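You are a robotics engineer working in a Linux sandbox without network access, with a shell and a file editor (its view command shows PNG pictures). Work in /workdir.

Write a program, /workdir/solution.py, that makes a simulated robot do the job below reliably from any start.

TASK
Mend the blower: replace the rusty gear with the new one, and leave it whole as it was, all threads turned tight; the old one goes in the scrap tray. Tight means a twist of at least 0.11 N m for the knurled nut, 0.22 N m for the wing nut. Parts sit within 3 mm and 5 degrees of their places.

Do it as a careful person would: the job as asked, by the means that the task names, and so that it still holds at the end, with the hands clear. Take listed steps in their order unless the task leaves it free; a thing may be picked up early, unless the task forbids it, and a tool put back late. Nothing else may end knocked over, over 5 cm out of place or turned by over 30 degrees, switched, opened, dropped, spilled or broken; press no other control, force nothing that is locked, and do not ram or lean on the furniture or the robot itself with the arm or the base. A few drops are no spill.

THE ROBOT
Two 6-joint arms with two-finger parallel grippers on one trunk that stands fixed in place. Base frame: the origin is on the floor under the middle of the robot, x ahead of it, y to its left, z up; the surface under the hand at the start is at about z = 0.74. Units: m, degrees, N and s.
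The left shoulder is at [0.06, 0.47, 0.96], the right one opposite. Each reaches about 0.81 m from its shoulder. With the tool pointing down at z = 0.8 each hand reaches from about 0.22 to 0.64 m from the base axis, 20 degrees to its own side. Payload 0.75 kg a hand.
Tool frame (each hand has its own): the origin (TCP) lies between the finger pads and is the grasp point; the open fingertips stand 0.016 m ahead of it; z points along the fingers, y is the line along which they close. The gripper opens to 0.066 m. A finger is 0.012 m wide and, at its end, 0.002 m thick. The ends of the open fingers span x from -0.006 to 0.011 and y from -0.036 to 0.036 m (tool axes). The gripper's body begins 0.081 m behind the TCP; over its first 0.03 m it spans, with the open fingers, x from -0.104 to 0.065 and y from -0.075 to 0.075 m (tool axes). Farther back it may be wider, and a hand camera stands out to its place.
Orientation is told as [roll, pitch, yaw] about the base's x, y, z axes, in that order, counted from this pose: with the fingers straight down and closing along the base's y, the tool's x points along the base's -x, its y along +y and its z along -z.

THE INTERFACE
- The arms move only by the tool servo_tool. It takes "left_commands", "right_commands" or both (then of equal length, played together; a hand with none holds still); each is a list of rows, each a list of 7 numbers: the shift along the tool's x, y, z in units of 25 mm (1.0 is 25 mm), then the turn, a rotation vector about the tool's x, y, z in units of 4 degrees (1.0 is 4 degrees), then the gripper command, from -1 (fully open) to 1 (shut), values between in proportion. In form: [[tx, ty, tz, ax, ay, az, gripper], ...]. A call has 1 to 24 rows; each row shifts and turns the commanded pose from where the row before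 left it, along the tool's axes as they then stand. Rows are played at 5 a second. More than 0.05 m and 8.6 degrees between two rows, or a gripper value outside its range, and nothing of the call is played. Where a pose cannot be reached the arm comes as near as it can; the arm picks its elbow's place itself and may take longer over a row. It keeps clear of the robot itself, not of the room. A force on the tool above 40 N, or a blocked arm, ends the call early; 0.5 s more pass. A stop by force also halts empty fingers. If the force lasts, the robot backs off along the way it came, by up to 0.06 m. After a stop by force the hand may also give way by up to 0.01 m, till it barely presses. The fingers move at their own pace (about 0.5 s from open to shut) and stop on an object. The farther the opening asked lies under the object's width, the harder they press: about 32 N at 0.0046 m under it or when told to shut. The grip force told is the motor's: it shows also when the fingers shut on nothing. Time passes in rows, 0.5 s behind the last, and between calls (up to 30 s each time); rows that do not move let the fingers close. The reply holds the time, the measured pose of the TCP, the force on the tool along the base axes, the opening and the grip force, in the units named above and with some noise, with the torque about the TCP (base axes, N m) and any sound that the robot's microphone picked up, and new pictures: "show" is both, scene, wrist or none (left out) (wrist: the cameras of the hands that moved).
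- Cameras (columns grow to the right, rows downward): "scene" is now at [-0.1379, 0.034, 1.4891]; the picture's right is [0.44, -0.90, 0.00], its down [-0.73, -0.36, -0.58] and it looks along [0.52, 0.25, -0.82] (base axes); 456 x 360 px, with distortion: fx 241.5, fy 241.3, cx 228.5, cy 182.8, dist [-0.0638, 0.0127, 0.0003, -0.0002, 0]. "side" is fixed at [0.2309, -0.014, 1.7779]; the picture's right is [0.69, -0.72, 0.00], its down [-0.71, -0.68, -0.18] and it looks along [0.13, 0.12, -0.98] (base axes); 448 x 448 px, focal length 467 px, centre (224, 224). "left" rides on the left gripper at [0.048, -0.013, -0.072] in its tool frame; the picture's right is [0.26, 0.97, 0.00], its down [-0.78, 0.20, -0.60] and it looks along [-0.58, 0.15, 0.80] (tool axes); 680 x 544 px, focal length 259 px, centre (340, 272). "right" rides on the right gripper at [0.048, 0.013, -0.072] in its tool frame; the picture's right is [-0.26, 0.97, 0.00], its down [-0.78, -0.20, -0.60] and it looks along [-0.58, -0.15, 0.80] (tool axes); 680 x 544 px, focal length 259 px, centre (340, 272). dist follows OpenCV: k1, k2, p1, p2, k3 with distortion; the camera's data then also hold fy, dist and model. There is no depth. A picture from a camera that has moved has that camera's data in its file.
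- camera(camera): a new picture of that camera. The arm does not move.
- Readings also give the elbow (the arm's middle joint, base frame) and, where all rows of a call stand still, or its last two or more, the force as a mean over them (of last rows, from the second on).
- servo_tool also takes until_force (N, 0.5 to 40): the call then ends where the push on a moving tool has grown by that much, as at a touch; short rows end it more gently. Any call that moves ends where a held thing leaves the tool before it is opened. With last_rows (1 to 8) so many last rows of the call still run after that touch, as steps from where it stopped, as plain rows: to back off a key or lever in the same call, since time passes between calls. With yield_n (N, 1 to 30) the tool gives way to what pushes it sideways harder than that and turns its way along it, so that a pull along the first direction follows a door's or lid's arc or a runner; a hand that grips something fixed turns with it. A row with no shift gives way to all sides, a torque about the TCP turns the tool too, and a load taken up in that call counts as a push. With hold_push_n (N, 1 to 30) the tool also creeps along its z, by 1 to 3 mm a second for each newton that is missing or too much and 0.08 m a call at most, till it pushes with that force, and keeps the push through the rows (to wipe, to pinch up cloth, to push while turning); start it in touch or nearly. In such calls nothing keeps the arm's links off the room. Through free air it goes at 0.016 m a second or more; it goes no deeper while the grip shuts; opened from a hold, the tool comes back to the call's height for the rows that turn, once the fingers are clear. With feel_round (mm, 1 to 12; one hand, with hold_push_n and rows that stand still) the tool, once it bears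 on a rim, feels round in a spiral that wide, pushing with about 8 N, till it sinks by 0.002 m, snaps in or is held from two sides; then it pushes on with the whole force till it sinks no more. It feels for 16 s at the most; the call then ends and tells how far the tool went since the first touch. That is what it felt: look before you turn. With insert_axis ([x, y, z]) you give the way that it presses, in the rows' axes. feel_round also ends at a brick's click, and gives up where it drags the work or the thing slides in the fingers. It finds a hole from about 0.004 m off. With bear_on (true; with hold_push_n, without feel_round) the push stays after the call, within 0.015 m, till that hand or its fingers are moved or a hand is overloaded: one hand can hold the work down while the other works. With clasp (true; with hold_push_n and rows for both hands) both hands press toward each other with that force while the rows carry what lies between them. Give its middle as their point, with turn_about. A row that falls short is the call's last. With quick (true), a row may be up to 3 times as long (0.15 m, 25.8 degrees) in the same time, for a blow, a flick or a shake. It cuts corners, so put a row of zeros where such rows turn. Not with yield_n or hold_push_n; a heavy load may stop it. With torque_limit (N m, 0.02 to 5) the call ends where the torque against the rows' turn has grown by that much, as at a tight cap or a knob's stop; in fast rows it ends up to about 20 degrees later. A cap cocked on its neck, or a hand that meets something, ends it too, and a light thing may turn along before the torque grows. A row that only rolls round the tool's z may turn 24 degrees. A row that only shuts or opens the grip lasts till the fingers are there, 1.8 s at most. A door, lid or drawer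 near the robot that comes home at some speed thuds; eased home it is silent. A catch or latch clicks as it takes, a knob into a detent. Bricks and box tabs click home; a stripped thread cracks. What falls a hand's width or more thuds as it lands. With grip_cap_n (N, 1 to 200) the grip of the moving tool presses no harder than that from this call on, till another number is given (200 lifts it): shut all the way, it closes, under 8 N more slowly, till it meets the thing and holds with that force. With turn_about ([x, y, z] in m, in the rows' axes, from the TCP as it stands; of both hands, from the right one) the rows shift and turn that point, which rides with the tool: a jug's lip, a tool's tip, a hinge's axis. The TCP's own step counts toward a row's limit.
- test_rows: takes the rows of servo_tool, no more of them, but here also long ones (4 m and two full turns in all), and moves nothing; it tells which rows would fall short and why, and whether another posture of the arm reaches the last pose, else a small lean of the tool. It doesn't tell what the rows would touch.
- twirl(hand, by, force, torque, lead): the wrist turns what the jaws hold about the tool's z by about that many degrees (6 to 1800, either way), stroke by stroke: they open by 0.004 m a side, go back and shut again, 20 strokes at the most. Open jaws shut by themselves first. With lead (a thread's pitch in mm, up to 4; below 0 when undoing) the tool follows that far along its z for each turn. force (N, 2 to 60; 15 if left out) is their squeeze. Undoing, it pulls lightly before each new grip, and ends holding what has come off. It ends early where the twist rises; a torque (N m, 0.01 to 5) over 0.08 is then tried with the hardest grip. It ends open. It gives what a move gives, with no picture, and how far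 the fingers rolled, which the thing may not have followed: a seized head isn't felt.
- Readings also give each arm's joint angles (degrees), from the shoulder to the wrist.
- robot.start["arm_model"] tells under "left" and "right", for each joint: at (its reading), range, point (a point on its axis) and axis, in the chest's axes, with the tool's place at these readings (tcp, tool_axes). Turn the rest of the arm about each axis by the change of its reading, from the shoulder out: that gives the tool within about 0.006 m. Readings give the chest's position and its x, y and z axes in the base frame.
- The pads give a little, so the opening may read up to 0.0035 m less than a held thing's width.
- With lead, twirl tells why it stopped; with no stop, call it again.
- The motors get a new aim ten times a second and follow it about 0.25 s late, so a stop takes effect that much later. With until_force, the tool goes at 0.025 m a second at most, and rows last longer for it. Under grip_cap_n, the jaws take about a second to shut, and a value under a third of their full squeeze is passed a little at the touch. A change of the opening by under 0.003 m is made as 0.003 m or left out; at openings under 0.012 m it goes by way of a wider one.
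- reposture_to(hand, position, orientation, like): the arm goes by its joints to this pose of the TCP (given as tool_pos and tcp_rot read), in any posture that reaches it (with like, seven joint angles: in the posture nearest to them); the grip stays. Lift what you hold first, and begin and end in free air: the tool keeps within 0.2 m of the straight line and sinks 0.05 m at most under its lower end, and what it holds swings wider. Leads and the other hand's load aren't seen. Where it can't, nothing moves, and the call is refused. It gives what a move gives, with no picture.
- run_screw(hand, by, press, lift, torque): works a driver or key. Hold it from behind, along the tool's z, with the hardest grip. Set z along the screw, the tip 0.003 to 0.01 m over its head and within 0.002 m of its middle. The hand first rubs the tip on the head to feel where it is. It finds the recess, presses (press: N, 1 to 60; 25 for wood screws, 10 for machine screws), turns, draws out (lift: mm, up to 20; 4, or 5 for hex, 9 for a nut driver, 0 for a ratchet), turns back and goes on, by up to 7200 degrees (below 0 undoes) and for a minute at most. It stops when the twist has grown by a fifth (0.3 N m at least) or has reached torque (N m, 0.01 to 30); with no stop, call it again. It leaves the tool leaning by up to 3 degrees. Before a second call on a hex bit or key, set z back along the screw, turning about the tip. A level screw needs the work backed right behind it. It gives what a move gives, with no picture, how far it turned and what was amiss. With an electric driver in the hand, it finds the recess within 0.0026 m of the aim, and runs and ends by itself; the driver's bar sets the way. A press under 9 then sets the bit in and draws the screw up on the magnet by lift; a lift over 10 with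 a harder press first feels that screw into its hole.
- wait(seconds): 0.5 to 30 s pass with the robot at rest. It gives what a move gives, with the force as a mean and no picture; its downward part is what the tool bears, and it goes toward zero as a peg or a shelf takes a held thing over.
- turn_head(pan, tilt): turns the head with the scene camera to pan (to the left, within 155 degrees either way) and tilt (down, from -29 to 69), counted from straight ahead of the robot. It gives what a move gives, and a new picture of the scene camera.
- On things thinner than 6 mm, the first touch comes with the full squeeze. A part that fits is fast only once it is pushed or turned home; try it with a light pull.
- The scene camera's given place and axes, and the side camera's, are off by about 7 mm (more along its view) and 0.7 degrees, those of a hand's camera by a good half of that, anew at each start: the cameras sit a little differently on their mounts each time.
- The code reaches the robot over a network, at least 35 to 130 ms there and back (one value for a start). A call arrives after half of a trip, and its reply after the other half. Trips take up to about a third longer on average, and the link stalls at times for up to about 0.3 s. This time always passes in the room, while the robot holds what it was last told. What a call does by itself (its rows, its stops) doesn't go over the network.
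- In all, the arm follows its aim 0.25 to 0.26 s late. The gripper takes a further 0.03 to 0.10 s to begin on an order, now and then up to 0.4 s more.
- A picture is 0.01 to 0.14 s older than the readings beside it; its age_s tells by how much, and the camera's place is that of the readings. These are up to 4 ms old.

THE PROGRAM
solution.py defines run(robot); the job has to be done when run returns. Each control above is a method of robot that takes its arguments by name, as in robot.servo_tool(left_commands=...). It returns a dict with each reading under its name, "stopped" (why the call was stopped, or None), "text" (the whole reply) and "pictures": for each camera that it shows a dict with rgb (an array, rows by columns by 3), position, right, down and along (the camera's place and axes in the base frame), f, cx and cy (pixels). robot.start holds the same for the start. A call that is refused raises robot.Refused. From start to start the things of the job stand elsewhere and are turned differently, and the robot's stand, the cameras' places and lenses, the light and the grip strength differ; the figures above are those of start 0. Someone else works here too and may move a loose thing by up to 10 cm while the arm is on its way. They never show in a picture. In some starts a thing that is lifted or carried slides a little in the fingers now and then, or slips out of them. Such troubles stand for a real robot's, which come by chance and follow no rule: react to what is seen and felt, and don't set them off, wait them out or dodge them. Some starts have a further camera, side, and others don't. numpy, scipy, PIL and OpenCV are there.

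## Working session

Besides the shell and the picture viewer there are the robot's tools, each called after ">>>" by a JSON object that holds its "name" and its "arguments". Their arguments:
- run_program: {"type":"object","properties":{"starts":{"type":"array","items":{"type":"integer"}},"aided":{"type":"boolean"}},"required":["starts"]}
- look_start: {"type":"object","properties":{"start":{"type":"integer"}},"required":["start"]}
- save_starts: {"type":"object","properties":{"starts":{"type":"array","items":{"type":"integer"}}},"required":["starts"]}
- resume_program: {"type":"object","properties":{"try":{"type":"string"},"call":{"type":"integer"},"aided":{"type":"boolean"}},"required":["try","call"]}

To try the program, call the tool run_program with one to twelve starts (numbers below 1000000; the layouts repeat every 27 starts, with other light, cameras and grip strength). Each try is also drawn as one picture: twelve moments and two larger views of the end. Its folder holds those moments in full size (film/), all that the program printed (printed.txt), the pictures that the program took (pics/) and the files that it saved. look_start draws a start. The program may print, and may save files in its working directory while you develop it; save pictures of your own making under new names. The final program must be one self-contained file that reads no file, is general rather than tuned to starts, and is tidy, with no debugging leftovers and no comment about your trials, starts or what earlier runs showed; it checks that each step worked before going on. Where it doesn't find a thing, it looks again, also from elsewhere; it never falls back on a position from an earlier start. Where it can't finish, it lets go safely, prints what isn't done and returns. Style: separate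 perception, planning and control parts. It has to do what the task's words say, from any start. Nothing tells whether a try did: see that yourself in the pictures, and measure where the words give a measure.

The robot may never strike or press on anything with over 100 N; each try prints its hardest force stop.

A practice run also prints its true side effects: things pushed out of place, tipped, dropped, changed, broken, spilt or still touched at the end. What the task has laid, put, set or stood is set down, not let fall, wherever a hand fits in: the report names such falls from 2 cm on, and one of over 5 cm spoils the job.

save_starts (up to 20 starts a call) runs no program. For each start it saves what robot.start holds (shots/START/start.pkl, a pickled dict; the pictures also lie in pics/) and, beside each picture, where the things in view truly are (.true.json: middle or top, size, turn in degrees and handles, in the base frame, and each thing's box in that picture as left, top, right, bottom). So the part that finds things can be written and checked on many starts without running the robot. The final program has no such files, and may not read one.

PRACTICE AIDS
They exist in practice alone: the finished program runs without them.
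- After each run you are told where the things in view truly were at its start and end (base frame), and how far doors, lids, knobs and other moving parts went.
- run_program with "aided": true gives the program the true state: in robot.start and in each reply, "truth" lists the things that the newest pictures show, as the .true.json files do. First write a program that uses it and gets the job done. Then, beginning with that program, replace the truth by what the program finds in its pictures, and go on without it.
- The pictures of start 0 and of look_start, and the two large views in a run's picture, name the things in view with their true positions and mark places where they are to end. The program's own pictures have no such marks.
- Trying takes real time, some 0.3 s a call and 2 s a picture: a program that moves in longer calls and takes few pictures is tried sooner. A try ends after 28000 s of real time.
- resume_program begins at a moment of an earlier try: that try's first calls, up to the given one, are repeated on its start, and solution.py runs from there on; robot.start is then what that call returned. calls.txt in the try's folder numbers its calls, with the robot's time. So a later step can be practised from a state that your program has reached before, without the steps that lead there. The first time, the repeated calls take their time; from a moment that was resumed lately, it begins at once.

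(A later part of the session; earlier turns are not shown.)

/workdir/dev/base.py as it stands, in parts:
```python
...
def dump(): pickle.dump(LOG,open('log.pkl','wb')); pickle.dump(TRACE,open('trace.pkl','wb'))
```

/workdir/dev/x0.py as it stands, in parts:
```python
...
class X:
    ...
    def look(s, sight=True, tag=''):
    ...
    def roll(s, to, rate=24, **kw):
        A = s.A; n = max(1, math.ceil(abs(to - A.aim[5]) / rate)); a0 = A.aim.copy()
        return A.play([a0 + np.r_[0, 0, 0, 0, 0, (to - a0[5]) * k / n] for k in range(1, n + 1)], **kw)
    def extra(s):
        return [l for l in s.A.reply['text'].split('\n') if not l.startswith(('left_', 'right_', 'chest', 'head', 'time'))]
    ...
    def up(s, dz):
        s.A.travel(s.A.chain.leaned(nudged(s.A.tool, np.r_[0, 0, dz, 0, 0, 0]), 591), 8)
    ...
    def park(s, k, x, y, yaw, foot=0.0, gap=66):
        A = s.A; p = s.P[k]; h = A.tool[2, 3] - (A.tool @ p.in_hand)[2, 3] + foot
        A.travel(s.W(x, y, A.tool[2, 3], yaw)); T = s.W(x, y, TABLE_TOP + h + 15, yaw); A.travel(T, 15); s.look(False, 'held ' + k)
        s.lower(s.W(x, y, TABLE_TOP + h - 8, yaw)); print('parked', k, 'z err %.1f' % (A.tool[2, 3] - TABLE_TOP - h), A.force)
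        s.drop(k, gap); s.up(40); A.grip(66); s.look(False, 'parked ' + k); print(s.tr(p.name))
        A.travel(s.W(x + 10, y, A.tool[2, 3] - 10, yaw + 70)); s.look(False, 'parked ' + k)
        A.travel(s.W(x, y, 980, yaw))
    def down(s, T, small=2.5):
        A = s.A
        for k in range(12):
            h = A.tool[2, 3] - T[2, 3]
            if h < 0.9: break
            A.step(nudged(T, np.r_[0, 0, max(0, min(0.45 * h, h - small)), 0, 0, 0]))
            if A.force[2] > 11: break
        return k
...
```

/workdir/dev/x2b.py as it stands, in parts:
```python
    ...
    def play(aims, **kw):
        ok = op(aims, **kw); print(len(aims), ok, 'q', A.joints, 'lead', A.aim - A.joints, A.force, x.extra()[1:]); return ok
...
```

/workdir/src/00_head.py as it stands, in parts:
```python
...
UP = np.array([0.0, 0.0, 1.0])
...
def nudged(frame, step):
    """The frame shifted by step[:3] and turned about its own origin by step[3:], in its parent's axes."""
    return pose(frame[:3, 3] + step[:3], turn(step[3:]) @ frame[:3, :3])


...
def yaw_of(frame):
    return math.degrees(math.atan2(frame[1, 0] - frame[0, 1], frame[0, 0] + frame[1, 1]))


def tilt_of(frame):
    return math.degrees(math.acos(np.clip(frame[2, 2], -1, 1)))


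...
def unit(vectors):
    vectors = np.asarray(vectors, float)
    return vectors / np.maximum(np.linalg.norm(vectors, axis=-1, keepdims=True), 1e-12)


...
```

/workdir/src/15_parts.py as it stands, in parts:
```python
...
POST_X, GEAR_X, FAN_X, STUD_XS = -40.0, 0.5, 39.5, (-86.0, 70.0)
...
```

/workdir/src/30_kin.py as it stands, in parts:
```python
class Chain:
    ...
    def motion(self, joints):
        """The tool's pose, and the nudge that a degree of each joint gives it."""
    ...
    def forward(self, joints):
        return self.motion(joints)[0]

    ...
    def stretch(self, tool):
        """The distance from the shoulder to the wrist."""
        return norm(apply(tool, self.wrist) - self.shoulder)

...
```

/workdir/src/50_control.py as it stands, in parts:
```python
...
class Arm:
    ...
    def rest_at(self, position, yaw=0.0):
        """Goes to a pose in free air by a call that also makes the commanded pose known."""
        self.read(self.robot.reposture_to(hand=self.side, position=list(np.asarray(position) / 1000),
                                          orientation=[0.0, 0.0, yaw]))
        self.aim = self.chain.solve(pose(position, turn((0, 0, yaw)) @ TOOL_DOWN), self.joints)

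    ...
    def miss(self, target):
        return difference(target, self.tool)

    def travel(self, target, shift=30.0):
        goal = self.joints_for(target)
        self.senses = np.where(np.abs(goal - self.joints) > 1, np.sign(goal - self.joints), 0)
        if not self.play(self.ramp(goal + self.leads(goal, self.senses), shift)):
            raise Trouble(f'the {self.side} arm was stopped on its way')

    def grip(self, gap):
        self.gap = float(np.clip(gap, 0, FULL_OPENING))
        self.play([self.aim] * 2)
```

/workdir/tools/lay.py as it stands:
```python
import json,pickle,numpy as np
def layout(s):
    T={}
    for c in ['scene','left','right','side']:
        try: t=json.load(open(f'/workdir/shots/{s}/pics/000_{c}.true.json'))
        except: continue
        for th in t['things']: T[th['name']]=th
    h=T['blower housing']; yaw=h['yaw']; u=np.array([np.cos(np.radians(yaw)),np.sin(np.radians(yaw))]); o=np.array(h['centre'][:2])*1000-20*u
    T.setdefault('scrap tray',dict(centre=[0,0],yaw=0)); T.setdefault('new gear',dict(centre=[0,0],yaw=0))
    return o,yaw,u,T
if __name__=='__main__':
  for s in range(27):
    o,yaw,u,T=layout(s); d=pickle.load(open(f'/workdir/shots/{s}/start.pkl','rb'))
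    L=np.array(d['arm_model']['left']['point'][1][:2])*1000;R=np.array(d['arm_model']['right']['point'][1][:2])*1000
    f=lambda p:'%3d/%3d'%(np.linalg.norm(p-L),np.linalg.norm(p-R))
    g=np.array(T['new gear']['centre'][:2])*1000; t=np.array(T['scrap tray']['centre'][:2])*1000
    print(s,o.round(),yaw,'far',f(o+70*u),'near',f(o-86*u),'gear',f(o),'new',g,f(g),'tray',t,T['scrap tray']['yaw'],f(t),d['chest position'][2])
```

```bash
cd /workdir; cat src/35_world.py src/50_control.py
```

```text
class Part:
    """A part: it rests at a place in the housing's frame, or an arm holds it at a pose in the tool's frame."""

    def __init__(self, name, shape, seat, period):
        self.name, self.shape, self.seat, self.period = name, shape, seat, period
        self.place, self.holder, self.in_hand = seat, None, None


class View:
    """A hand camera's picture, with the poses (in the camera's frame) at which things should appear."""

    def __init__(self, arm, picture, parts):
        self.arm, self.picture, self.parts = arm, picture, parts
        self.joints, self.opening = arm.joints, arm.opening

    @property
    def tool(self):
        return inverse(self.arm.calibration.mount)

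    @property
    def housing(self):
        return self.arm.calibration.housing_in_camera(self.joints, self.arm.calibration.state)

    def frame_of(self, part):
        return self.tool @ part.in_hand if part.holder else self.housing @ part.place

    def resting(self, but=None):
        return [(part.shape, part.place) for part in self.parts
                if part is not but and not part.holder and part.place is not None]

    def carried(self, but=None):
        fingers = [(FINGER_SCREENS[side], self.tool @ pose((0, side * self.opening / 2, 0))) for side in (-1, 1)]
        return fingers + [(part.shape, self.frame_of(part)) for part in self.parts
                          if part is not but and part.holder is self.arm]

    def around(self, part):
        housing = self.housing
        return [(shape, housing @ place) for shape, place in [(HOUSING, np.eye(4))] + self.resting(part)] \
            + self.carried(part)

    def sight_fingers(self):
        """Learns how the camera sits on the gripper."""
        told = inverse(self.arm.calibration.told_mount)
        _, guess = best_match(self.picture, [(finger_outline(self.opening, 0.35), np.eye(4))], [], [told],
                              lattice((12, 12, 14), 1), 70)
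        fit = fit_shape(self.picture, finger_outline(self.opening), guess, spread(4, 0.3),
                        [(BACKDROP, np.eye(4))], centre=told)
        if fit.support > 0.85:
            self.arm.calibration.saw_fingers(fit)
        return fit.support > 0.85

    def sight_housing(self):
        """Learns where the camera is from the housing's edges. False if they were not found."""
        calibration = self.arm.calibration
        expected, covariance = calibration.expect_housing(self.joints)
        guess, spans = expected, (4, 2.5, 2)
        if np.trace(covariance[:3, :3]) > 8 ** 2:
            bodies = [(HOUSING, np.eye(4))] + self.resting()
            _, guess = best_match(self.picture, bodies, self.carried(),
                                  [expected @ upright(0, 0, 0, yaw) for yaw in range(-16, 17, 4)],
                                  lattice((60, 60, 24), 3) @ expected[:3, :3].T)
        if np.trace(covariance[:3, :3]) > 2 ** 2:
            spans = (8, 6, 4, 3, 2.5, 2)
        fit = fit_shape(self.picture, HOUSING, guess, np.linalg.inv(4 * covariance), self.carried(),
                        self.resting(), spans, expected)
        self.last = (fit, expected)
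        if fit.support > 0.6:
            calibration.saw_housing(self.joints, fit)
        return fit.support > 0.6


def find_housing(picture, parts):
    """A rough pose of the assembled blower, from the head camera."""
    camera = inverse(picture.told)
    bodies = [(HOUSING, np.eye(4))] + [(part.shape, part.place) for part in parts if part.place is not None]
    score, frame = best_match(picture, bodies, [], [camera @ upright(420, 0, TABLE_TOP, yaw) for yaw in range(0, 360, 12)],
                              lattice((250, 500, 0), 8) @ camera[:3, :3].T)
    return picture.told @ frame if score > 0.3 else None


def backdrop():
    shape = Shape()
    shape.prism(rectangle(-600, 600, -600, 600), 200, 210, 'hole', edges=False)
    return shape


BACKDROP = backdrop()


# ======================================================================================
# Control
# ======================================================================================

class Trouble(Exception):
    """A step did not work."""


class Arm:
    """One arm. Poses given to it are true poses of the tool; it makes up for offsets and joint friction."""

    def __init__(self, robot, side):
        self.robot, self.side, self.chain = robot, side, Chain(robot.start, side)
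        self.calibration, self.gap = None, FULL_OPENING
        self.senses = np.zeros(6)
        self.read(robot.start)
        self.aim = self.joints

    def read(self, reply):
        def reading(name):
            return np.asarray(reply[f'{self.side}_{name}'], float)

        rotation = Rotation.from_euler('xyz', reading('tcp_rot'), degrees=True).as_matrix() @ TOOL_DOWN
        self.told = pose(reading('tool_pos') * 1000, rotation)
        self.joints = self.chain.solve(self.told, reading('joint angles')[Chain.JOINTS])
        self.force, self.torque = reading('wrist_force'), reading('wrist_torque')
        self.opening, self.squeeze = 1000 * float(reading('opening')), float(reading('finger_force'))
        self.reply = reply

    @property
    def tool(self):
        return self.calibration.tool(self.joints)

    def joints_for(self, tool):
        seed = self.joints.copy()
        seed[5] += self.chain.roll_sign * yaw_of(inverse(self.tool) @ tool)
        joints = self.calibration.joints_for(tool, seed)
        joints[5] = wrap(joints[5])
        return joints

    def leads(self, joints, senses):
        """How far the aim of each joint has to lead it for it to turn in these senses (-1 to 1)."""
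        reach = norm((apply(self.chain.forward(joints), self.chain.wrist) - self.chain.shoulder)[:2]) / 1000
        forward = np.array([0.14, 0.35 - 1.3 * reach, 0.1, 0.1, 0.3, 0.15])
        backward = np.array([-0.15, -0.45 - 4.0 * reach, -0.75, -0.1, -0.2, -0.2])
        return (forward + backward) / 2 + senses * (forward - backward) / 2

    def rest_at(self, position, yaw=0.0):
        """Goes to a pose in free air by a call that also makes the commanded pose known."""
        self.read(self.robot.reposture_to(hand=self.side, position=list(np.asarray(position) / 1000),
                                          orientation=[0.0, 0.0, yaw]))
        self.aim = self.chain.solve(pose(position, turn((0, 0, yaw)) @ TOOL_DOWN), self.joints)

    def play(self, aims, **options):
        """Plays one row for each aim (six joint angles). False if the robot stopped short."""
        for first in range(0, len(aims), 24):
            rows, last = [], self.chain.forward(self.aim)
            for aim in aims[first:first + 24]:
                following = self.chain.forward(aim)
                step, last = inverse(last) @ following, following
                rows.append([*(step[:3, 3] / 25), *(turn_vector(step) / 4), 1 - 2 * self.gap / FULL_OPENING])
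            self.read(self.robot.servo_tool(**{f'{self.side}_commands': np.array(rows).tolist()}, **options))
            if self.reply['stopped'] or 'out of reach' in self.reply['text']:
                self.aim = self.joints
                return False
            self.aim = aims[first:first + 24][-1]
        return True

    def ramp(self, aim, shift=30.0, angle=7.5, least=1):
        """Aims that lead from the present one to this, with the tool on a straight line."""
        start, end = self.chain.forward(self.aim), self.chain.forward(aim)
        change = aim - self.aim
        swing = math.hypot(abs(change[5] - change[0]), norm(turn_vector(start.T[:3, :3] @ end[:3, :3])[:2]))
        count = max(least, math.ceil(max(norm(end[:3, 3] - start[:3, 3]) / shift, swing / angle)))
        aims = []
        for share in np.arange(1, count) / count:
            guess = self.aim + share * change
            position = start[:3, 3] + share * (end[:3, 3] - start[:3, 3])
            aims.append(self.chain.solve(pose(position, self.chain.forward(guess)[:3, :3]), guess))
        return aims + [aim]

    def step(self, target, **options):
        """One short move toward the target. Sideways errors are taken up by the stiff joints alone."""
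        frame, slopes = self.chain.motion(self.joints)
        error = difference(self.chain.forward(self.joints_for(target)), frame)
        outward = unit(np.r_[(frame[:3, 3] - self.chain.shoulder)[:2], 0])
        error[:3] -= 0.3 * (error[:3] @ outward) * outward
        wanted = np.zeros(6)
        wanted[2] = np.linalg.solve(slopes, error * (0, 0, 1, 0, 0, 0))[2] * np.clip((self.joints[2] - 40) / 15, 0, 1)
        wanted[[0, 1, 4]] = np.linalg.solve(slopes[:3, [0, 1, 4]], error[:3] - slopes[:3, 2] * wanted[2])
        wanted[5] = (error[5] - slopes[5] @ wanted) / slopes[5, 5]
        lead = self.aim - self.joints
        turning = np.abs(wanted) > (0.03, 0.12, 0.25, np.inf, np.inf, 0.3)
        senses = np.where(turning, np.sign(wanted), self.senses)
        edge = self.leads(self.joints, senses * (0.6, 0.75, 0.7, 0, 0, 1))
        jumps = turning & ((senses != self.senses) | (np.arange(6) == 0)) & (senses * (edge - lead) > 0)
        if jumps[1]:
            lead[4] = self.leads(self.joints, -0.7 * senses[1])[4]
        lead[jumps], self.senses = edge[jumps], senses
        wanted[5] *= turning[5]
        return self.play((self.ramp(self.joints + lead) if jumps[1] else []) + self.ramp_from(self.joints + lead, wanted), **options)

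    def ramp_from(self, aim, change):
        count = math.ceil(max(norm(self.chain.motion(aim)[1][:3] @ change) / 8, abs(change[5]) / 6, 1e-6))
        return [aim + change * share / count for share in range(1, count + 1)]

    def miss(self, target):
        return difference(target, self.tool)

    def travel(self, target, shift=30.0):
        goal = self.joints_for(target)
        self.senses = np.where(np.abs(goal - self.joints) > 1, np.sign(goal - self.joints), 0)
        if not self.play(self.ramp(goal + self.leads(goal, self.senses), shift)):
            raise Trouble(f'the {self.side} arm was stopped on its way')

    def grip(self, gap):
        self.gap = float(np.clip(gap, 0, FULL_OPENING))
        self.play([self.aim] * 2)
```

```bash
cd /workdir; cat dev/x0.py dev/x2.py; cat tools/mk.sh tools/show.py tools/ld.py
```

```text
import pickle, time, os
np.set_printoptions(precision=2, suppress=True, linewidth=200)
LOG = []
def make_parts():
    return dict(
        knurl=Part('knurled nut', knurled_nut_shape(), upright(POST_X, 0, 131), 0),
        crank=Part('crank', crank_shape(), upright(POST_X, 0, 117, -90), 360),
        wing0=Part('wing nut', wing_nut_shape(), upright(STUD_XS[0], 0, 94), 180),
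        wing1=Part('wing nut', wing_nut_shape(), upright(STUD_XS[1], 0, 94), 180),
        bridge=Part('gear bridge', bridge_shape(), upright(-8, 0, 86), 360),
        wheel=Part('crank wheel', wheel_shape(), upright(POST_X, 0, 62), 90),
        old=Part('rusty gear', gear_shape('rust'), upright(GEAR_X, 0, 52), 0))

class X:
    def __init__(s, robot, state=None):
        s.robot = robot; s.P = make_parts()
        if state:
            d = pickle.load(open(state, 'rb'))
            st = robot.start
            class R: pass
            r = R(); r.start = dict(st); r.start['arm_model'] = d['arm_model']; r.start['chest position'] = d['chest']
            s.A = A = Arm(r, 'left'); A.robot = robot; s.arm_model = d['arm_model']; s.chest = d['chest']
            A.calibration = Calibration(A.chain, d['mount'], d['housing'])
            A.calibration.state, A.calibration.covariance = d['state'], d['cov']
            A.aim, A.gap, A.senses = d['aim'], d['gap'], d.get('senses', np.zeros(6))
            for k, (place, held, ih) in d['parts'].items():
                s.P[k].place, s.P[k].holder, s.P[k].in_hand = place, A if held else None, ih
            return
        s.arm_model = robot.start['arm_model']; s.chest = robot.start['chest position']
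        H = find_housing(Picture(robot.start['pictures']['scene']), s.P.values())
        R = Arm(robot, 'right'); R.rest_at((300, -450, 1080))
        s.A = A = Arm(robot, 'left')
        A.calibration = Calibration(A.chain, inverse(A.told) @ Picture(robot.start['pictures']['left']).told, H)
        A.rest_at((350, 400, 1080))
        s.look(False).sight_fingers()
        for dx, dy, z, yaw in ((-20, 20, 300, -30), (-40, 60, 240, 20), (-20, 0, 220, -70), (0, 40, 210, -30)):
            H = A.calibration.housing
            A.travel(pose(H[:3, 3] + (dx, dy, z), turn((0, 0, yaw)) @ TOOL_DOWN)); s.look()
    def save(s, name):
        A = s.A; c = A.calibration
        pickle.dump(dict(arm_model=s.arm_model, chest=s.chest, mount=c.told_mount, housing=c.first_housing, state=c.state, cov=c.covariance, aim=A.aim, gap=A.gap, senses=A.senses,
                         parts={k: (p.place, bool(p.holder), p.in_hand) for k, p in s.P.items()}), open(name + '.state', 'wb'))
        print('SAVED', name, 't', A.reply['time_s'])
        pickle.dump(LOG, open('log.pkl', 'wb'))
    def look(s, sight=True, tag=''):
        A = s.A; r = s.robot.camera(camera='left'); s.truth = r.get('truth')
        v = View(A, Picture(r['pictures']['left']), list(s.P.values()))
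        if sight:
            v.sight_housing(); f, e = v.last
            print('  view', len(LOG), tag, 'sup %.2f len %d' % (f.support, f.length), difference(f.pose, e))
        LOG.append(dict(tag=tag, pic=r['pictures']['left'], housing=v.housing, tool=v.tool, opening=A.opening, joints=A.joints, truth=s.truth,
                        parts={k: (p.place, bool(p.holder), p.in_hand) for k, p in s.P.items()}))
        return v
    def tr(s, name):
        t = s.truth if isinstance(s.truth, list) else (s.truth or {}).get('things', [])
        return [(x.get('centre'), x.get('yaw'), x.get('tilt'), x.get('foot_top_z')) for x in t if x['name'] == name]
    def T(s, x, y, z, yaw):
        """tool pose: position in the housing frame, yaw in the world."""
        H = s.A.calibration.housing
        return s.A.chain.leaned(pose(apply(H, (x, y, z)), turn((0, 0, yaw)) @ TOOL_DOWN), 590)
    def where(s):
        A = s.A; t = inverse(A.calibration.housing) @ A.tool
        return 'tool %s yaw %.1f roll %.1f op %.1f sq %.1f F %s Tq %s' % (t[:3, 3], yaw_of(A.tool @ pose(rotation=TOOL_DOWN)), A.joints[5], A.opening, A.squeeze, A.force.round(1), A.torque)
    def glide(s, T, step=4):
        A = s.A; a = A.tool; n = max(1, int(norm(T[:3, 3] - a[:3, 3]) / step + .5))
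        for k in range(1, n + 1):
            t = T.copy(); t[2, 3] = a[2, 3] + (T[2, 3] - a[2, 3]) * k / n
            A.step(t)
    def roll(s, to, rate=24, **kw):
        A = s.A; n = max(1, math.ceil(abs(to - A.aim[5]) / rate)); a0 = A.aim.copy()
        return A.play([a0 + np.r_[0, 0, 0, 0, 0, (to - a0[5]) * k / n] for k in range(1, n + 1)], **kw)
    def extra(s):
        return [l for l in s.A.reply['text'].split('\n') if not l.startswith(('left_', 'right_', 'chest', 'head', 'time'))]
    def W(s, x, y, z, yaw):
        return s.A.chain.leaned(pose((x, y, z), turn((0, 0, yaw)) @ TOOL_DOWN), 590)
    def take(s, k):
        A = s.A; p = s.P[k]; p.holder = A; p.in_hand = inverse(A.tool) @ A.calibration.housing @ p.place
    def drop(s, k, gap=66):
        A = s.A; p = s.P[k]; p.holder = None; p.place = inverse(A.calibration.housing) @ A.tool @ p.in_hand; A.grip(gap)
    def up(s, dz):
        s.A.travel(s.A.chain.leaned(nudged(s.A.tool, np.r_[0, 0, dz, 0, 0, 0]), 591), 8)
    def lower(s, T, step=3, show=False):
        A = s.A; a = A.tool; n = max(1, int((a[2, 3] - T[2, 3]) / step + .5))
        for k in range(1, n + 1):
            t = T.copy(); t[2, 3] = a[2, 3] + (T[2, 3] - a[2, 3]) * k / n
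            A.step(t)
            if show: print('   low', x_fmt(A.miss(t)[:3]), s.where())
            if A.force[2] > 11: return True
        return False
    def park(s, k, x, y, yaw, foot=0.0, gap=66):
        A = s.A; p = s.P[k]; h = A.tool[2, 3] - (A.tool @ p.in_hand)[2, 3] + foot
        A.travel(s.W(x, y, A.tool[2, 3], yaw)); T = s.W(x, y, TABLE_TOP + h + 15, yaw); A.travel(T, 15); s.look(False, 'held ' + k)
        s.lower(s.W(x, y, TABLE_TOP + h - 8, yaw)); print('parked', k, 'z err %.1f' % (A.tool[2, 3] - TABLE_TOP - h), A.force)
        s.drop(k, gap); s.up(40); A.grip(66); s.look(False, 'parked ' + k); print(s.tr(p.name))
        A.travel(s.W(x + 10, y, A.tool[2, 3] - 10, yaw + 70)); s.look(False, 'parked ' + k)
        A.travel(s.W(x, y, 980, yaw))
    def down(s, T, small=2.5):
        A = s.A
        for k in range(12):
            h = A.tool[2, 3] - T[2, 3]
            if h < 0.9: break
            A.step(nudged(T, np.r_[0, 0, max(0, min(0.45 * h, h - small)), 0, 0, 0]))
            if A.force[2] > 11: break
        return k
def x_fmt(v): return np.round(v, 1)

def run(robot):
    x = X(robot, '/workdir/runs/016_start4/h0.state'); A = x.A
    def wn(k): return [t for t in x.tr('wing nut') if (t[0][1] > 0.08) == (k == 0)]
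    x.up(80); x.roll(A.aim[5] - 90); A.rest_at((400, 250, 980), -40); x.park('wing0', 420, 300, -40, foot=0, gap=40)
    for i, key in ((1, 'wing1'),):
        sx = STUD_XS[i]; hy = yaw_of(A.calibration.housing)
        A.travel(x.T(sx, 0, 200, hy)); x.look(); A.grip(32)
        for k in range(16):
            z = 112 + 0.6 * k
            T = x.T(sx, 0, z + 28, hy); A.travel(T, 10)
            if k == 0: x.look()
            T = x.T(sx, 0, z, hy); n = x.down(T); print('n', n, A.miss(T), 'tilt %.1f' % (180 - tilt_of(A.tool))); A.grip(0)
            x.roll(A.aim[5] + 180)
            x.look(k % 3 == 0); print(k, x.where(), wn(i))
            if k >= 10:
                T0 = A.tool
                for j in range(3):
                    A.step(nudged(T0, np.r_[0, 0, 3, 0, 0, 0])); print('   pull %.1f' % (A.tool[2, 3] - T0[2, 3]), A.force)
                    if A.force[2] < -10: break
                if A.tool[2, 3] - T0[2, 3] > 2 and A.force[2] > -10: break
            A.grip(32); x.up(28); x.roll(A.aim[5] - 180)
        x.P[key].place = upright(sx, 0, 94 + 0.6 * k + 3); x.take(key); x.look(tag='held'); x.up(15); x.look(tag='held'); print(wn(i)); x.save('h%d' % i)
        x.up(60); x.roll(A.aim[5] - 90)
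        x.park(key, 420, 300 + 70 * i, -40, gap=40)
    x.save('i')
#!/bin/bash
cd /workdir; cat src/*.py "$@" > solution.py; python -c "import ast;ast.parse(open('solution.py').read())"; wc -l solution.py
# show.py run out [idx...] : overlays of the current model on logged views
import sys,pickle,glob,numpy as np
sys.path.insert(0,'/workdir/tools')
from ld import load_src; from draw import overlay; from zoom import sheet,zoom
def NS(): return load_src(*sorted(glob.glob('/workdir/src/*.py')),'/workdir/dev/x0.py')
def bodies(ns,e):
    P=ns['make_parts'](); B={'housing':(ns['HOUSING'],e['housing'])}
    for k,(place,held,ih) in e['parts'].items():
        if held: B[k]=(P[k].shape,e['tool']@ih)
        elif place is not None: B[k]=(P[k].shape,e['housing']@place)
    F=[(ns['FINGER_SCREENS'][s],e['tool']@ns['pose']((0,s*e['opening']/2,0))) for s in(-1,1)]
    return B,F
def draw(ns,e,only=None,sc=640,box=None,raw=False):
    pic=ns['Picture'](e['pic']); B,F=bodies(ns,e)
    it=[(s,f,[b for j,b in B.items() if j!=k]+F) for k,(s,f) in B.items() if not only or k in only]
    if raw:
        if box is None:
            P=np.vstack([pic.project(ns['apply'](f,s.corners)) for s,f,o in it]); l,t=np.maximum(P.min(0)-15,0).astype(int); r,b=np.minimum(P.max(0)+15,[680,544]).astype(int); box=(l,t,r,b)
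        it=[]
    return overlay(ns,pic,it,box,sc)
if __name__=='__main__':
    ns=NS(); L=pickle.load(open(sys.argv[1]+'/log.pkl','rb')); a=sys.argv[2:]
    only=[x for x in a if not x.lstrip('-').isdigit() and '=' not in x and x!='raw']; kw=dict(x.split('=') for x in a if '=' in x)
    box=tuple(int(v) for v in kw['box'].split(',')) if 'box' in kw else None
    ims=[draw(ns,L[int(i)],only,int(kw.get('sc',640)),box,'raw' in a) for i in a if i.lstrip('-').isdigit()]
    sheet(ims,int(kw.get('cols',2)),'/workdir/out/a.png')
import sys,glob,pickle,numpy as np
sys.path[:0]=['/workdir/dev','/workdir/tools']
def load_src(*files):
    ns={}
    for f in files: exec(compile(open(f).read(),f,'exec'),ns)
    return ns
```

View /workdir/start0/pics/000_side.png

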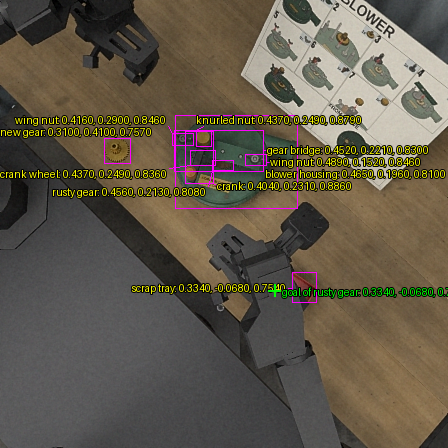

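```bash
cd /workdir; cat runs/025_start4/printed.txt | cut -c1-220 | tail -60; cat dev/x2b.py; python tools/lay.py | head -40; cat tools/geofit.py
```

```text
parked wing0 z err -5.0 [-6.1  2.2 12.5]
[([0.413, 0.314, 0.752], 150.0, 0, [0.74, 0.764]), ([0.407, 0.003, 0.846], -86.0, 0, [0.834, 0.858])]
11 True q [ 54.49  48.24  38.44  -5.04  86.88 -34.4 ] lead [ 0.06 -0.61 -0.81  0.06  0.38 -0.44] [-7.6 12.9 -2.3] []
  view 3  sup 0.88 len 529 [-1.76 -1.59 -0.18  0.09 -0.11 -0.04]
2 True q [ 54.57  48.49  37.98  -5.18  87.32 -34.66] lead [-0.02 -0.86 -0.35  0.2  -0.05 -0.18] [-10.9  18.2  -3.9] []
7 True q [ 54.51  53.65  38.96  -5.06  85.58 -34.09] lead [-0.02  0.17 -1.38  0.11  0.48 -0.17] [-0.3  0.9  3.1] []
  view 4  sup 0.91 len 631 [ 0.47  0.18  0.28 -0.   -0.08  0.26]
2 True q [ 54.5   55.21  39.07  -5.05  84.78 -34.01] lead [ 0.02  0.14 -1.49  0.09  0.5  -0.24] [-3.5  4.8  2.9] []
1 True q [ 54.5   56.07  38.95  -5.03  84.52 -34.18] lead [ 0.12 -0.07 -1.37  0.07  0.27 -0.07] [-11.   14.8   0.1] []
1 True q [ 54.48  56.27  38.85  -5.    84.2  -34.17] lead [ 0.16 -0.02 -1.27  0.04  0.27 -0.08] [-7.7 13.5  1.5] []
1 True q [ 54.48  56.55  38.86  -4.98  84.05 -34.16] lead [ 0.19 -0.07 -1.28  0.02  0.33 -0.09] [-7.9 11.7  1.2] []
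n 4 [-0.31 -0.06  0.55  0.26  0.14 -0.23] tilt 2.4
2 True q [ 54.56  57.06  38.05  -5.    84.57 -34.12] lead [ 0.12 -0.59 -0.47  0.05 -0.19 -0.13] [  8.1 -10.8  11.9] []
8 True q [ 54.51  56.93  38.27  -5.21  84.86 144.81] lead [ 0.17 -0.46 -0.69  0.25 -0.48  0.94] [-0.9  3.1 11.8] []
2 True q [ 54.53  57.04  38.22  -4.98  84.2  145.67] lead [ 0.15 -0.56 -0.63  0.02  0.18  0.08] [ 1.  -1.2  3. ] []
7 True q [ 54.51  55.11  37.8   -4.93  86.32 145.65] lead [ 0.02 -3.11 -0.84 -0.04  0.27 -0.01] [ 0.5 -0.9 -6.4] []
8 True q [ 54.53  54.66  36.81  -5.07  86.76 -33.77] lead [-0.01 -2.65  0.14  0.09 -0.16 -0.59] [  9.7 -13.8  -0.2] []
2 True q [ 54.5   54.59  38.31  -5.15  85.96 -34.12] lead [ 0.02 -2.09 -0.11  0.14  0.17 -0.25] [  9.2 -15.1   1.8] []
3 True q [ 54.53  55.72  38.18  -5.1   85.21 -34.32] lead [ 0.12 -0.65  0.01  0.09 -0.11 -0.05] [-0.3  0.4  2.2] []
1 True q [ 54.55  56.75  37.86  -5.14  85.09 -34.27] lead [ 0.13 -1.1   0.33  0.13 -0.23 -0.1 ] [-11.7  17.5  -0.9] []
1 True q [ 54.55  56.82  37.79  -5.11  85.22 -34.28] lead [ 0.14 -0.98  0.4   0.1  -0.47 -0.1 ] [-3.   3.9  2.1] []
1 True q [ 54.59  56.95  37.88  -5.09  85.14 -34.34] lead [ 0.11 -0.95  0.31  0.08 -0.52 -0.04] [-6.7 10.7  1.4] []
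n 4 [ 0.66 -0.27  0.23 -0.22 -0.07  0.05] tilt 1.9
2 True q [ 54.58  56.68  38.46  -5.14  84.57 -34.19] lead [ 0.11 -0.67 -0.26  0.13  0.04 -0.19] [  9.4 -11.8  11. ] []
8 True q [ 54.59  56.69  38.22  -5.31  84.93 144.58] lead [ 0.11 -0.68 -0.03  0.3  -0.32  1.04] [-11.3  16.2   1.3] []
2 True q [ 54.59  56.71  38.36  -5.04  84.81 145.39] lead [ 0.11 -0.7  -0.16  0.02 -0.19  0.24] [-6.5  8.2  1.3] []
7 True q [ 54.66  55.84  35.35  -5.23  88.29 145.34] lead [-0.07 -4.11  1.21  0.2  -1.04  0.02] [ 1.3  0.1 -6.2] []
8 True q [ 54.64  55.12  35.73  -5.17  87.87 -34.05] lead [-0.06 -3.39  0.83  0.14 -0.62 -0.59] [ 3.6 -6.  -2.6] []
1 True q [ 54.64  54.97  36.41  -5.2   87.18 -34.29] lead [-0.12 -3.66  1.68  0.18 -1.2  -0.08] [ 15.1 -18.4   0.6] []
4 True q [ 54.6   56.31  37.86  -5.2   86.69 -34.32] lead [-0.14 -0.58  0.24  0.19 -0.03 -0.05] [ 1.1 -2.5  3.3] []
1 True q [ 54.59  57.17  37.64  -5.17  85.83 -34.27] lead [-0.14 -1.11  0.45  0.16 -0.29 -0.11] [ 3.2 -4.6  2.2] []
n 2 [ 1.57 -1.96  1.83 -0.82 -0.39 -0.  ] tilt 1.2
2 True q [ 54.5   57.3   37.4   -5.26  85.87 -34.36] lead [-0.05 -1.24  0.69  0.25 -0.33 -0.01] [-10.8  16.    0.3] []
8 True q [ 54.66  57.64  36.68  -5.05  85.38 145.  ] lead [-0.21 -1.58  1.42  0.04  0.16  0.63] [ 1.4 -2.6  0.4] []
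2 True q [ 54.68  57.41  37.23  -5.12  85.91 145.5 ] lead [-0.23 -1.35  0.87  0.11 -0.37  0.12] [-2.2  4.3  1.6] []
7 True q [ 54.67  55.84  36.15  -5.13  88.09 145.68] lead [ 0.01 -4.03  0.92  0.01 -0.71 -0.21] [  8.6 -13.1  -2.6] []
8 True q [ 54.67  55.36  36.35  -5.26  87.71 -33.89] lead [ 0.   -3.54  0.72  0.14 -0.33 -0.63] [ 5.2 -6.2 -3.7] []
1 True q [ 54.73  54.46  37.93  -5.31  85.98 -34.29] lead [-0.22 -3.3   0.35  0.3  -0.13 -0.08] [ 14.7 -21.6  -0.3] []
3 True q [ 54.63  55.81  37.76  -5.1   85.54 -34.34] lead [-0.23 -0.76  0.52  0.09 -0.14 -0.03] [ 2.  -2.5  3.3] []
1 True q [ 54.53  56.52  37.67  -5.03  85.7  -34.35] lead [-0.2  -0.88  0.6   0.01 -0.48 -0.03] [-1.8  2.   2.9] []
1 True q [ 54.56  57.11  37.58  -5.09  85.65 -34.3 ] lead [-0.23 -1.22  0.7   0.08 -0.76 -0.08] [-9.9 14.   0.9] []
n 3 [ 0.96 -1.16  1.47 -0.6  -0.34 -0.01] tilt 1.5
2 True q [ 54.51  57.2   37.42  -5.09  85.71 -34.35] lead [-0.19 -1.31  0.86  0.08 -0.82 -0.03] [-3.   1.4  7.4] []
8 True q [ 54.63  57.54  36.69  -5.09  85.69 144.95] lead [-0.3  -1.65  1.59  0.08 -0.8   0.68] [-11.   14.2   0.1] []
2 True q [ 54.54  57.6   36.55  -5.03  86.09 145.34] lead [-0.22 -1.71  1.73  0.02 -1.19  0.29] [-11.8  17.1  -1. ] []
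7 True q [ 54.56  56.09  35.17  -5.09  87.83 145.27] lead [-0.02 -4.36  1.76  0.05 -1.    0.04] [  9.9 -13.7  -1.7] []
8 True q [ 54.57  55.46  35.2   -5.    87.81 -34.22] lead [-0.03 -3.72  1.73 -0.03 -0.98 -0.46] [ 12.  -17.2   0.6] []
1 True q [ 54.54  55.18  36.67  -5.11  86.75 -34.55] lead [-0.02 -4.02  1.5   0.1  -0.79  0.18] [ 15.6 -21.5  -0.3] []
4 True q [ 54.52  56.56  37.38  -5.03  86.67 -34.42] lead [ 0.02 -0.88  0.8   0.02 -0.3   0.05] [ 2.  -2.3  4.7] []
1 True q [ 54.52  57.62  36.75  -5.07  86.82 -34.51] lead [ 0.03 -1.67  1.42  0.06 -1.24  0.13] [-10.7  16.4  -0.4] []
n 2 [ 1.78 -2.84  2.94 -1.28 -0.84  0.16] tilt 0.7
2 True q [ 54.45  57.46  37.01  -5.18  86.51 -34.46] lead [ 0.1  -1.52  1.16  0.17 -0.94  0.09] [-1.   2.3  4.3] []
8 True q [ 54.7   58.07  35.76  -5.    86.11 144.48] lead [-0.15 -2.13  2.41 -0.01 -0.53  1.14] [-7.4  9.9 -0.4] []
2 True q [ 54.7   58.31  35.28  -5.04  87.38 145.4 ] lead [-0.15 -2.37  2.9   0.03 -1.8   0.22] [-11.4  16.4  -0.3] []
6 True q [ 54.71  55.99  36.18  -4.99  87.86 145.45] lead [-0.02 -4.19  1.16 -0.05 -0.75 -0.07] [ 0.2  0.4 -5.3] []
8 True q [ 55.01  55.89  35.58  -5.15  88.13 -33.99] lead [-0.32 -4.09  1.76  0.11 -1.03 -0.64] [-1.8  1.5 -4.3] []

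def run(robot):
    x = X(robot, '/workdir/runs/016_start4/h0.state'); A = x.A
    x.up(80); x.roll(A.aim[5] - 90); A.rest_at((400, 250, 980), -40); x.park('wing0', 420, 300, -40, foot=0, gap=40)
    op = A.play
    def play(aims, **kw):
        ok = op(aims, **kw); print(len(aims), ok, 'q', A.joints, 'lead', A.aim - A.joints, A.force, x.extra()[1:]); return ok
    A.play = play
    sx = STUD_XS[1]; hy = yaw_of(A.calibration.housing)
    A.travel(x.T(sx, 0, 200, hy)); x.look(); A.grip(32)
    for k in range(5):
        z = 112 + 0.6 * k
        T = x.T(sx, 0, z + 28, hy); A.travel(T, 10)
        if k == 0: x.look()
        T = x.T(sx, 0, z, hy); n = x.down(T); print('n', n, A.miss(T), 'tilt %.1f' % (180 - tilt_of(A.tool))); A.grip(0)
        x.roll(A.aim[5] + 180)
        A.grip(32); x.up(28); x.roll(A.aim[5] - 180)
0 [456. 214.] -62.0 far 533/755 near 398/838 gear 471/789 new [310. 410.] 257/914 tray [334. -68.] -80.0 603/486 0.9601
1 [416. 118.] -98.0 far 545/623 near 454/766 gear 500/687 new [458. 306.] 430/872 tray [ 433. -192.] -66.0 759/465 0.96
2 [433. 116.] -91.0 far 564/636 near 460/769 gear 514/694 new [287. 276.] 298/779 tray [ 359. -240.] -87.0 770/377 0.96
3 [405. 107.] -84.0 far 557/617 near 435/742 gear 500/672 new [577. 101.] 635/770 tray [ 363. -248.] -99.0 779/375 0.9601
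4 [403.  72.] -86.0 far 582/586 near 459/712 gear 525/641 new [505. 270.] 487/863 tray [ 409. -175.] -80.0 733/456 0.9601
5 [457. 114.] -86.0 far 585/652 near 474/775 gear 532/705 new [490. 281.] 469/865 tray [ 524. -208.] -116.0 821/532 0.96
6 [370. 212.] -135.0 far 402/684 near 420/830 gear 403/749 new [407. 453.] 347/986 tray [330. -84.] -65.0 616/471 0.96
7 [442.  54.] -95.0 far 614/589 near 510/723 gear 564/648 new [490. 247.] 484/836 tray [ 476. -242.] -79.0 824/474 0.9599
8 [489. 191.] -82.0 far 560/736 near 460/854 gear 512/787 new [444. 433.] 385/981 tray [460. -68.] -103.0 670/567 0.9601
9 [395. 106.] -109.0 far 531/597 near 459/750 gear 494/666 new [406. 339.] 369/879 tray [ 401. -210.] -89.0 760/428 0.96
10 [383. 253.] -120.0 far 399/722 near 392/877 gear 388/792 new [301. 505.] 243/1004 tray [0 0] 0 473/473 0.9601
11 [403. 151.] -39.0 far 538/700 near 383/729 gear 469/709 new [416. 411.] 360/950 tray [ 423. -139.] -59.0 708/491 0.9601
12 [432. 111.] -92.0 far 566/630 near 463/764 gear 516/689 new [344. 308.] 326/828 tray [ 428. -215.] -115.0 777/447 0.96
13 [398.  65.] -123.0 far 552/562 near 508/718 gear 527/632 new [417. 334.] 382/879 tray [ 388. -219.] -96.0 763/413 0.96
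14 [385. 111.] -108.0 far 522/597 near 447/750 gear 484/665 new [304. 327.] 282/833 tray [ 400. -247.] -116.0 793/406 0.9599
15 [422. 149.] -137.0 far 482/649 near 499/799 gear 483/716 new [319. 451.] 259/956 tray [ 311. -130.] -95.0 650/422 0.96
16 [374.  34.] -109.0 far 580/525 near 492/677 gear 537/593 new [394. 238.] 406/782 tray [ 371. -244.] -74.0 778/384 0.9599
17 [397. 249.] -125.0 far 407/725 near 414/879 gear 403/794 new [420. 531.] 365/1063 tray [0 0] 0 473/473 0.9601
18 [458. 180.] -59.0 far 557/732 near 414/805 gear 492/762 new [354. 397.] 302/915 tray [ 336. -171.] -125.0 697/406 0.9601
19 [421.  81.] -76.0 far 592/613 near 457/720 gear 530/659 new [286. 335.] 263/836 tray [ 368. -252.] -124.0 784/377 0.9599
20 [427. 108.] -52.0 far 584/664 near 430/717 gear 515/684 new [414. 331.] 380/875 tray [ 393. -200.] -127.0 748/428 0.9599
21 [429. 119.] -103.0 far 548/629 near 471/777 gear 509/695 new [417. 307.] 392/855 tray [ 364. -233.] -69.0 765/385 0.9599
22 [425.  72.] -111.0 far 575/585 near 507/737 gear 540/653 new [466. 341.] 426/906 tray [0 0] 0 473/473 0.9599
23 [383. 182.] -112.0 far 461/657 near 412/813 gear 433/727 new [282. 413.] 229/910 tray [354. -97.] -110.0 638/474 0.96
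24 [415.  90.] -55.0 far 588/639 near 434/700 gear 519/663 new [373. 339.] 339/867 tray [ 447. -205.] -83.0 778/469 0.96
25 [459. 117.] -99.0 far 573/646 near 492/788 gear 532/709 new [533. 342.] 490/939 tray [ 409. -222.] -97.0 775/428 0.9601
26 [363.  36.] -86.0 far 590/533 near 457/661 gear 529/589 new [505. 268.] 488/861 tray [ 396. -236.] -82.0 781/409 0.9598
import numpy as np
def geofit(ns,build,G,free,views,spans=(4,3,2,2,1.5,1.5),sig=3.0,verbose=True,bias=False):
    """views: dict(pic,pose,others,prior(optional 6x6),centre(optional))"""
    ap=ns['apply'];G=dict(G);G0=dict(G);n=len(free)
    for span in spans:
        S=build(G);D=[]
        for k in free:
            g=dict(G);g[k]+=1e-3;D.append(build(g))
        A=np.eye(n+1)/sig**2;b=np.r_[[(G0[k]-G[k])/sig**2 for k in free],0];back=[];allm=[]
        if not bias: A[n,n]=1e9
        for v in views:
            pic,fr=v['pic'],v['pose']
            e=ns['visible_edges'](pic,S,fr,v['others'])
            if len(e.index)<10: continue
            off,cf=ns['find_edges'](pic,e,e.pixels,span); sc=0.35*span
            w=e.weights*cf/(1+(off/sc)**2)**2/6.0
            Jp=ns['edge_slopes'](pic,e,fr); eye=ns['inverse'](fr)[:3,3]; Jg=np.zeros((len(off),n+1))
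            n0=len(S.edges(eye)[0])
            for j,d in enumerate(D):
                P=d.edges(eye)[0]
                if len(P)==n0: Jg[:,j]=((pic.project(ap(fr,P[e.index]))-e.pixels)*e.normals).sum(1)/1e-3
            c=pic.sample(e.pixels[:,None]+e.normals[:,None]*(off[:,None]+np.array([-2,2]))[...,None]).mean(2)
            Jg[:,n]=(c[:,1]-c[:,0])/(c.sum(1)+1)
            pr=v.get('prior',ns['spread'](10,3)); e0=ns['difference'](v['centre'],fr) if 'centre' in v else np.zeros(6)
            Hpp=Jp.T@(Jp*w[:,None])+pr;Hpg=Jp.T@(Jg*w[:,None]);bp=Jp.T@(w*off)+pr@e0
            K=np.linalg.solve(Hpp,np.c_[Hpg,bp])
            A+=Jg.T@(Jg*w[:,None])-Hpg.T@K[:,:-1];b+=Jg.T@(w*off)-Hpg.T@K[:,-1];back.append((v,K))
            v['support']=(e.weights*(cf>0.15)*(abs(off)<0.9)).sum()/e.weights.sum(); allm.append(abs(off)[cf>0.15])
        d=np.linalg.solve(A,b)
        for k,x in zip(free,d): G[k]+=x
        for v,K in back: v['pose']=ns['nudged'](v['pose'],(K[:,-1]-K[:,:-1]@d))
        if verbose: print('span',span,'median',np.median(np.concatenate(allm)).round(3),'support',np.mean([v['support'] for v,_ in back]).round(3),'bias',d[-1].round(3))
    sd=np.sqrt(np.diag(np.linalg.inv(A)))
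    print(', '.join('%s=%.2f(%.2f)'%(k,G[k],s) for k,s in zip(free,sd)))
    return G
```

```bash
cd /workdir; cat > dev/x4.py <<'EOF'

def run(robot):
    x = X(robot, '/workdir/runs/016_start4/h0.state'); A = x.A
    x.up(80); x.roll(A.aim[5] - 90); A.rest_at((400, 250, 980), -40)
    print(A.reply['text'])
    g = 1 - 2 * A.gap / 66
    for rows in ([[0, 0, 0, 0, 0, 0, g]], [[1, 0, 0, 0, 0, 0, g]], [[-20, 0, 0, 0, 0, 0, g]], [[-20.04, 0, 0, 0, 0, 0, g]], [[0, 0, 30, 0, 0, 0, g]], [[0, 0, 0, 0, 0, 60, g]]):
        r = robot.test_rows(left_commands=rows)
        print(rows, {k: v for k, v in r.items() if k not in ('pictures', 'truth')} if isinstance(r, dict) else r)
    for k in range(4):
        A.play([A.aim] * (1 + k)); print(A.force, A.torque, A.joints, A.aim - A.joints, x.extra())
EOF
tools/mk.sh dev/x0.py dev/x4.py
```

```text
981 solution.py
```

>>> {"name": "resume_program", "arguments": {"try": "runs/016_start4", "call": 513, "aided": true}}

```text
start 4: the program ran to its end; ended at 575 s after 13 calls; force stops 0; side effects: fb nut is still touched; picture: runs/026_start4/film.png
truly, at the start (base frame, m): blower housing middle [0.404, 0.052, 0.81], turned -86.0 degrees; new gear middle [0.505, 0.27, 0.757], turned -135.0 degrees; crank wheel middle [0.399, 0.112, 0.836], turned -86.0 degrees; gear bridge middle [0.402, 0.08, 0.83], turned -86.0 degrees; crank middle [0.361, 0.11, 0.886], turned -176.0 degrees; knurled nut middle [0.399, 0.112, 0.879], turned -86.0 degrees; wing nut middle [0.396, 0.158, 0.846], turned -86.0 degrees; wing nut middle [0.407, 0.003, 0.846], turned -86.0 degrees; rusty gear middle [0.402, 0.072, 0.808], turned -86.0 degrees; tray top [0.409, -0.175, 0.744], turned -80.0 degrees; scrap tray middle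 [0.409, -0.175, 0.754], turned -80.0 degrees
truly, at the end (base frame, m): blower housing middle [0.404, 0.053, 0.81], turned -86.0 degrees; new gear middle [0.505, 0.27, 0.757], turned -135.0 degrees; crank wheel middle [0.399, 0.113, 0.836], turned -85.0 degrees; gear bridge middle [0.402, 0.081, 0.83], turned -86.0 degrees; crank middle [0.289, 0.404, 0.769], turned -117.0 degrees; knurled nut middle [0.33, 0.258, 0.748], turned 141.0 degrees; wing nut middle [0.392, 0.248, 0.958], turned 154.0 degrees; wing nut middle [0.407, 0.003, 0.846], turned -86.0 degrees; rusty gear middle [0.402, 0.072, 0.808], turned -86.0 degrees; tray top [0.409, -0.175, 0.744], turned -80.0 degrees; blower leaflet middle [0.673, 0.203, 0.873], turned -95.0 degrees; scrap tray middle [0.409, -0.175, 0.754], turned -80.0 degrees
 1.0, 0.0], [0.0, 0.0, 1.0]]
head pan, tilt: [-11.5, 53.5]
[[0, 0, 0, 0, 0, 0, 1.0]] {'stopped': None, 'text': 'every row is in reach', 'every row is in reach': ''}
[[1, 0, 0, 0, 0, 0, 1.0]] {'stopped': None, 'text': 'every row is in reach', 'every row is in reach': ''}
[[-20, 0, 0, 0, 0, 0, 1.0]] {'stopped': None, 'text': 'left hand would fall short: row 1 (row 1: the arm is stretched; short by 0.34 m and 0.0 degrees; no clear posture reaches the last pose from here)', 'left hand would fall short': 'row 1 (row 1: the arm is stretched; short by 0.34 m and 0.0 degrees; no clear posture reaches the last pose from here)'}
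[[-20.04, 0, 0, 0, 0, 0, 1.0]] {'stopped': None, 'text': 'left hand would fall short: row 1 (row 1: the arm is stretched; short by 0.341 m and 0.0 degrees; no clear posture reaches the last pose from here)', 'left hand would fall short': 'row 1 (row 1: the arm is stretched; short by 0.341 m and 0.0 degrees; no clear posture reaches the last pose from here)'}
[[0, 0, 30, 0, 0, 0, 1.0]] {'stopped': None, 'text': 'left hand would fall short: row 1 (row 1: joint 2 at its end (1 is at the shoulder); short by 0.297 m and 0.0 degrees; no clear posture reaches the last pose from here)', 'left hand would fall short': 'row 1 (row 1: joint 2 at its end (1 is at the shoulder); short by 0.297 m and 0.0 degrees; no clear posture reaches the last pose from here)'}
[[0, 0, 0, 0, 0, 60, 1.0]] {'stopped': None, 'text': 'left hand would fall short: row 1 (row 1: joint 6 at its end (1 is at the shoulder); short by 0.001 m and 72.0 degrees; another posture of the arm reaches the last pose)', 'left hand would fall short': 'row 1 (row 1: joint 6 at its end (1 is at the shoulder); short by 0.001 m and 72.0 degrees; another posture of the arm reaches the last pose)'}
[ 9.9 -7.7  0.6] [0.2  0.18 0.  ] [33.02 12.47 92.24 -0.11 77.75 -7.2 ] [-0.13 -2.19 -0.03  0.1  -0.19  0.04] ["left joints allow a turn about the tool's z of: [160.0, -180.0]"]
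[ 9.6 -7.4  0. ] [0.19 0.18 0.04] [33.   12.44 92.25 -0.11 77.76 -7.22] [-0.11 -2.16 -0.05  0.1  -0.2   0.06] ["left joints allow a turn about the tool's z of: [160.0, -180.0]"]
[ 8.7 -7.  -0.5] [0.14 0.14 0.01] [32.99 12.42 92.29 -0.11 77.75 -7.23] [-0.1  -2.14 -0.08  0.11 -0.19  0.07] ["left joints allow a turn about the tool's z of: [160.0, -180.0]"]
[ 8.9 -5.9 -0.2] [0.19 0.13 0.02] [32.96 12.35 92.38 -0.1  77.62 -7.27] [-0.07 -2.07 -0.18  0.09 -0.06  0.11] ["left joints allow a turn about the tool's z of: [160.0, -180.0]"]
```

```bash
cd /workdir; cat > dev/x4.py <<'EOF'
import re
def run(robot):
    x = X(robot, '/workdir/runs/016_start4/h0.state'); A = x.A
    x.up(80); x.roll(A.aim[5] - 90); A.rest_at((400, 250, 980), -40); x.park('wing0', 420, 300, -40, foot=0, gap=40)
    def probe(d):
        F = A.chain.forward(A.aim); g = 1 - 2 * A.gap / 66
        def short(L):
            v = F[:3, :3].T @ d * L
            t = robot.test_rows(left_commands=[[*(v / 25), 0, 0, 0, g]])['text']
            return 1000 * float(re.search(r'short by ([\d.]+) m', t).group(1))
        L0 = 300.0 if d[2] < 0.5 else 600.0
        s0 = short(L0); lo, hi = L0, L0 + 2
        for _ in range(4):
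            m = (lo + hi) / 2
            if short(m) > s0: hi = m
            else: lo = m
        L = (lo + hi) / 2
        return s0 + 0.5 - (A.chain.stretch(nudged(F, np.r_[d * L, 0, 0, 0])) - A.chain.span)
    op = A.play; D = []
    def play(aims, **kw):
        ok = op(aims, **kw)
        fr, J = A.chain.motion(A.joints); out = unit(np.r_[(fr[:3, 3] - A.chain.shoulder)[:2], 0])
        tau = np.degrees(J[:3]).T @ A.force / 1000 + J[3:].T @ A.torque
        D.append((A.aim, A.joints, A.force, A.torque, tau))
        print(len(aims), 'q', A.joints[1:5], 'lead', (A.aim - A.joints), 'tau', tau, 'drift %.1f %.1f' % (probe(out), probe(unit(out * 0.1 + UP)))); return ok
    A.play = play
    sx = STUD_XS[1]; hy = yaw_of(A.calibration.housing)
    A.travel(x.T(sx, 0, 200, hy)); A.grip(32)
    for k in range(3):
        z = 112 + 0.6 * k
        T = x.T(sx, 0, z + 28, hy); A.travel(T, 10)
        if k == 0: x.look()
        T = x.T(sx, 0, z, hy); n = x.down(T); print('n', n, A.miss(T), 'tilt %.1f' % (180 - tilt_of(A.tool))); A.grip(0)
        x.roll(A.aim[5] + 180)
        A.grip(32); x.up(28); x.roll(A.aim[5] - 180)
    pickle.dump(D, open('D.pkl', 'wb'))
EOF
tools/mk.sh dev/x0.py dev/x4.py
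```

```text
1006 solution.py
```

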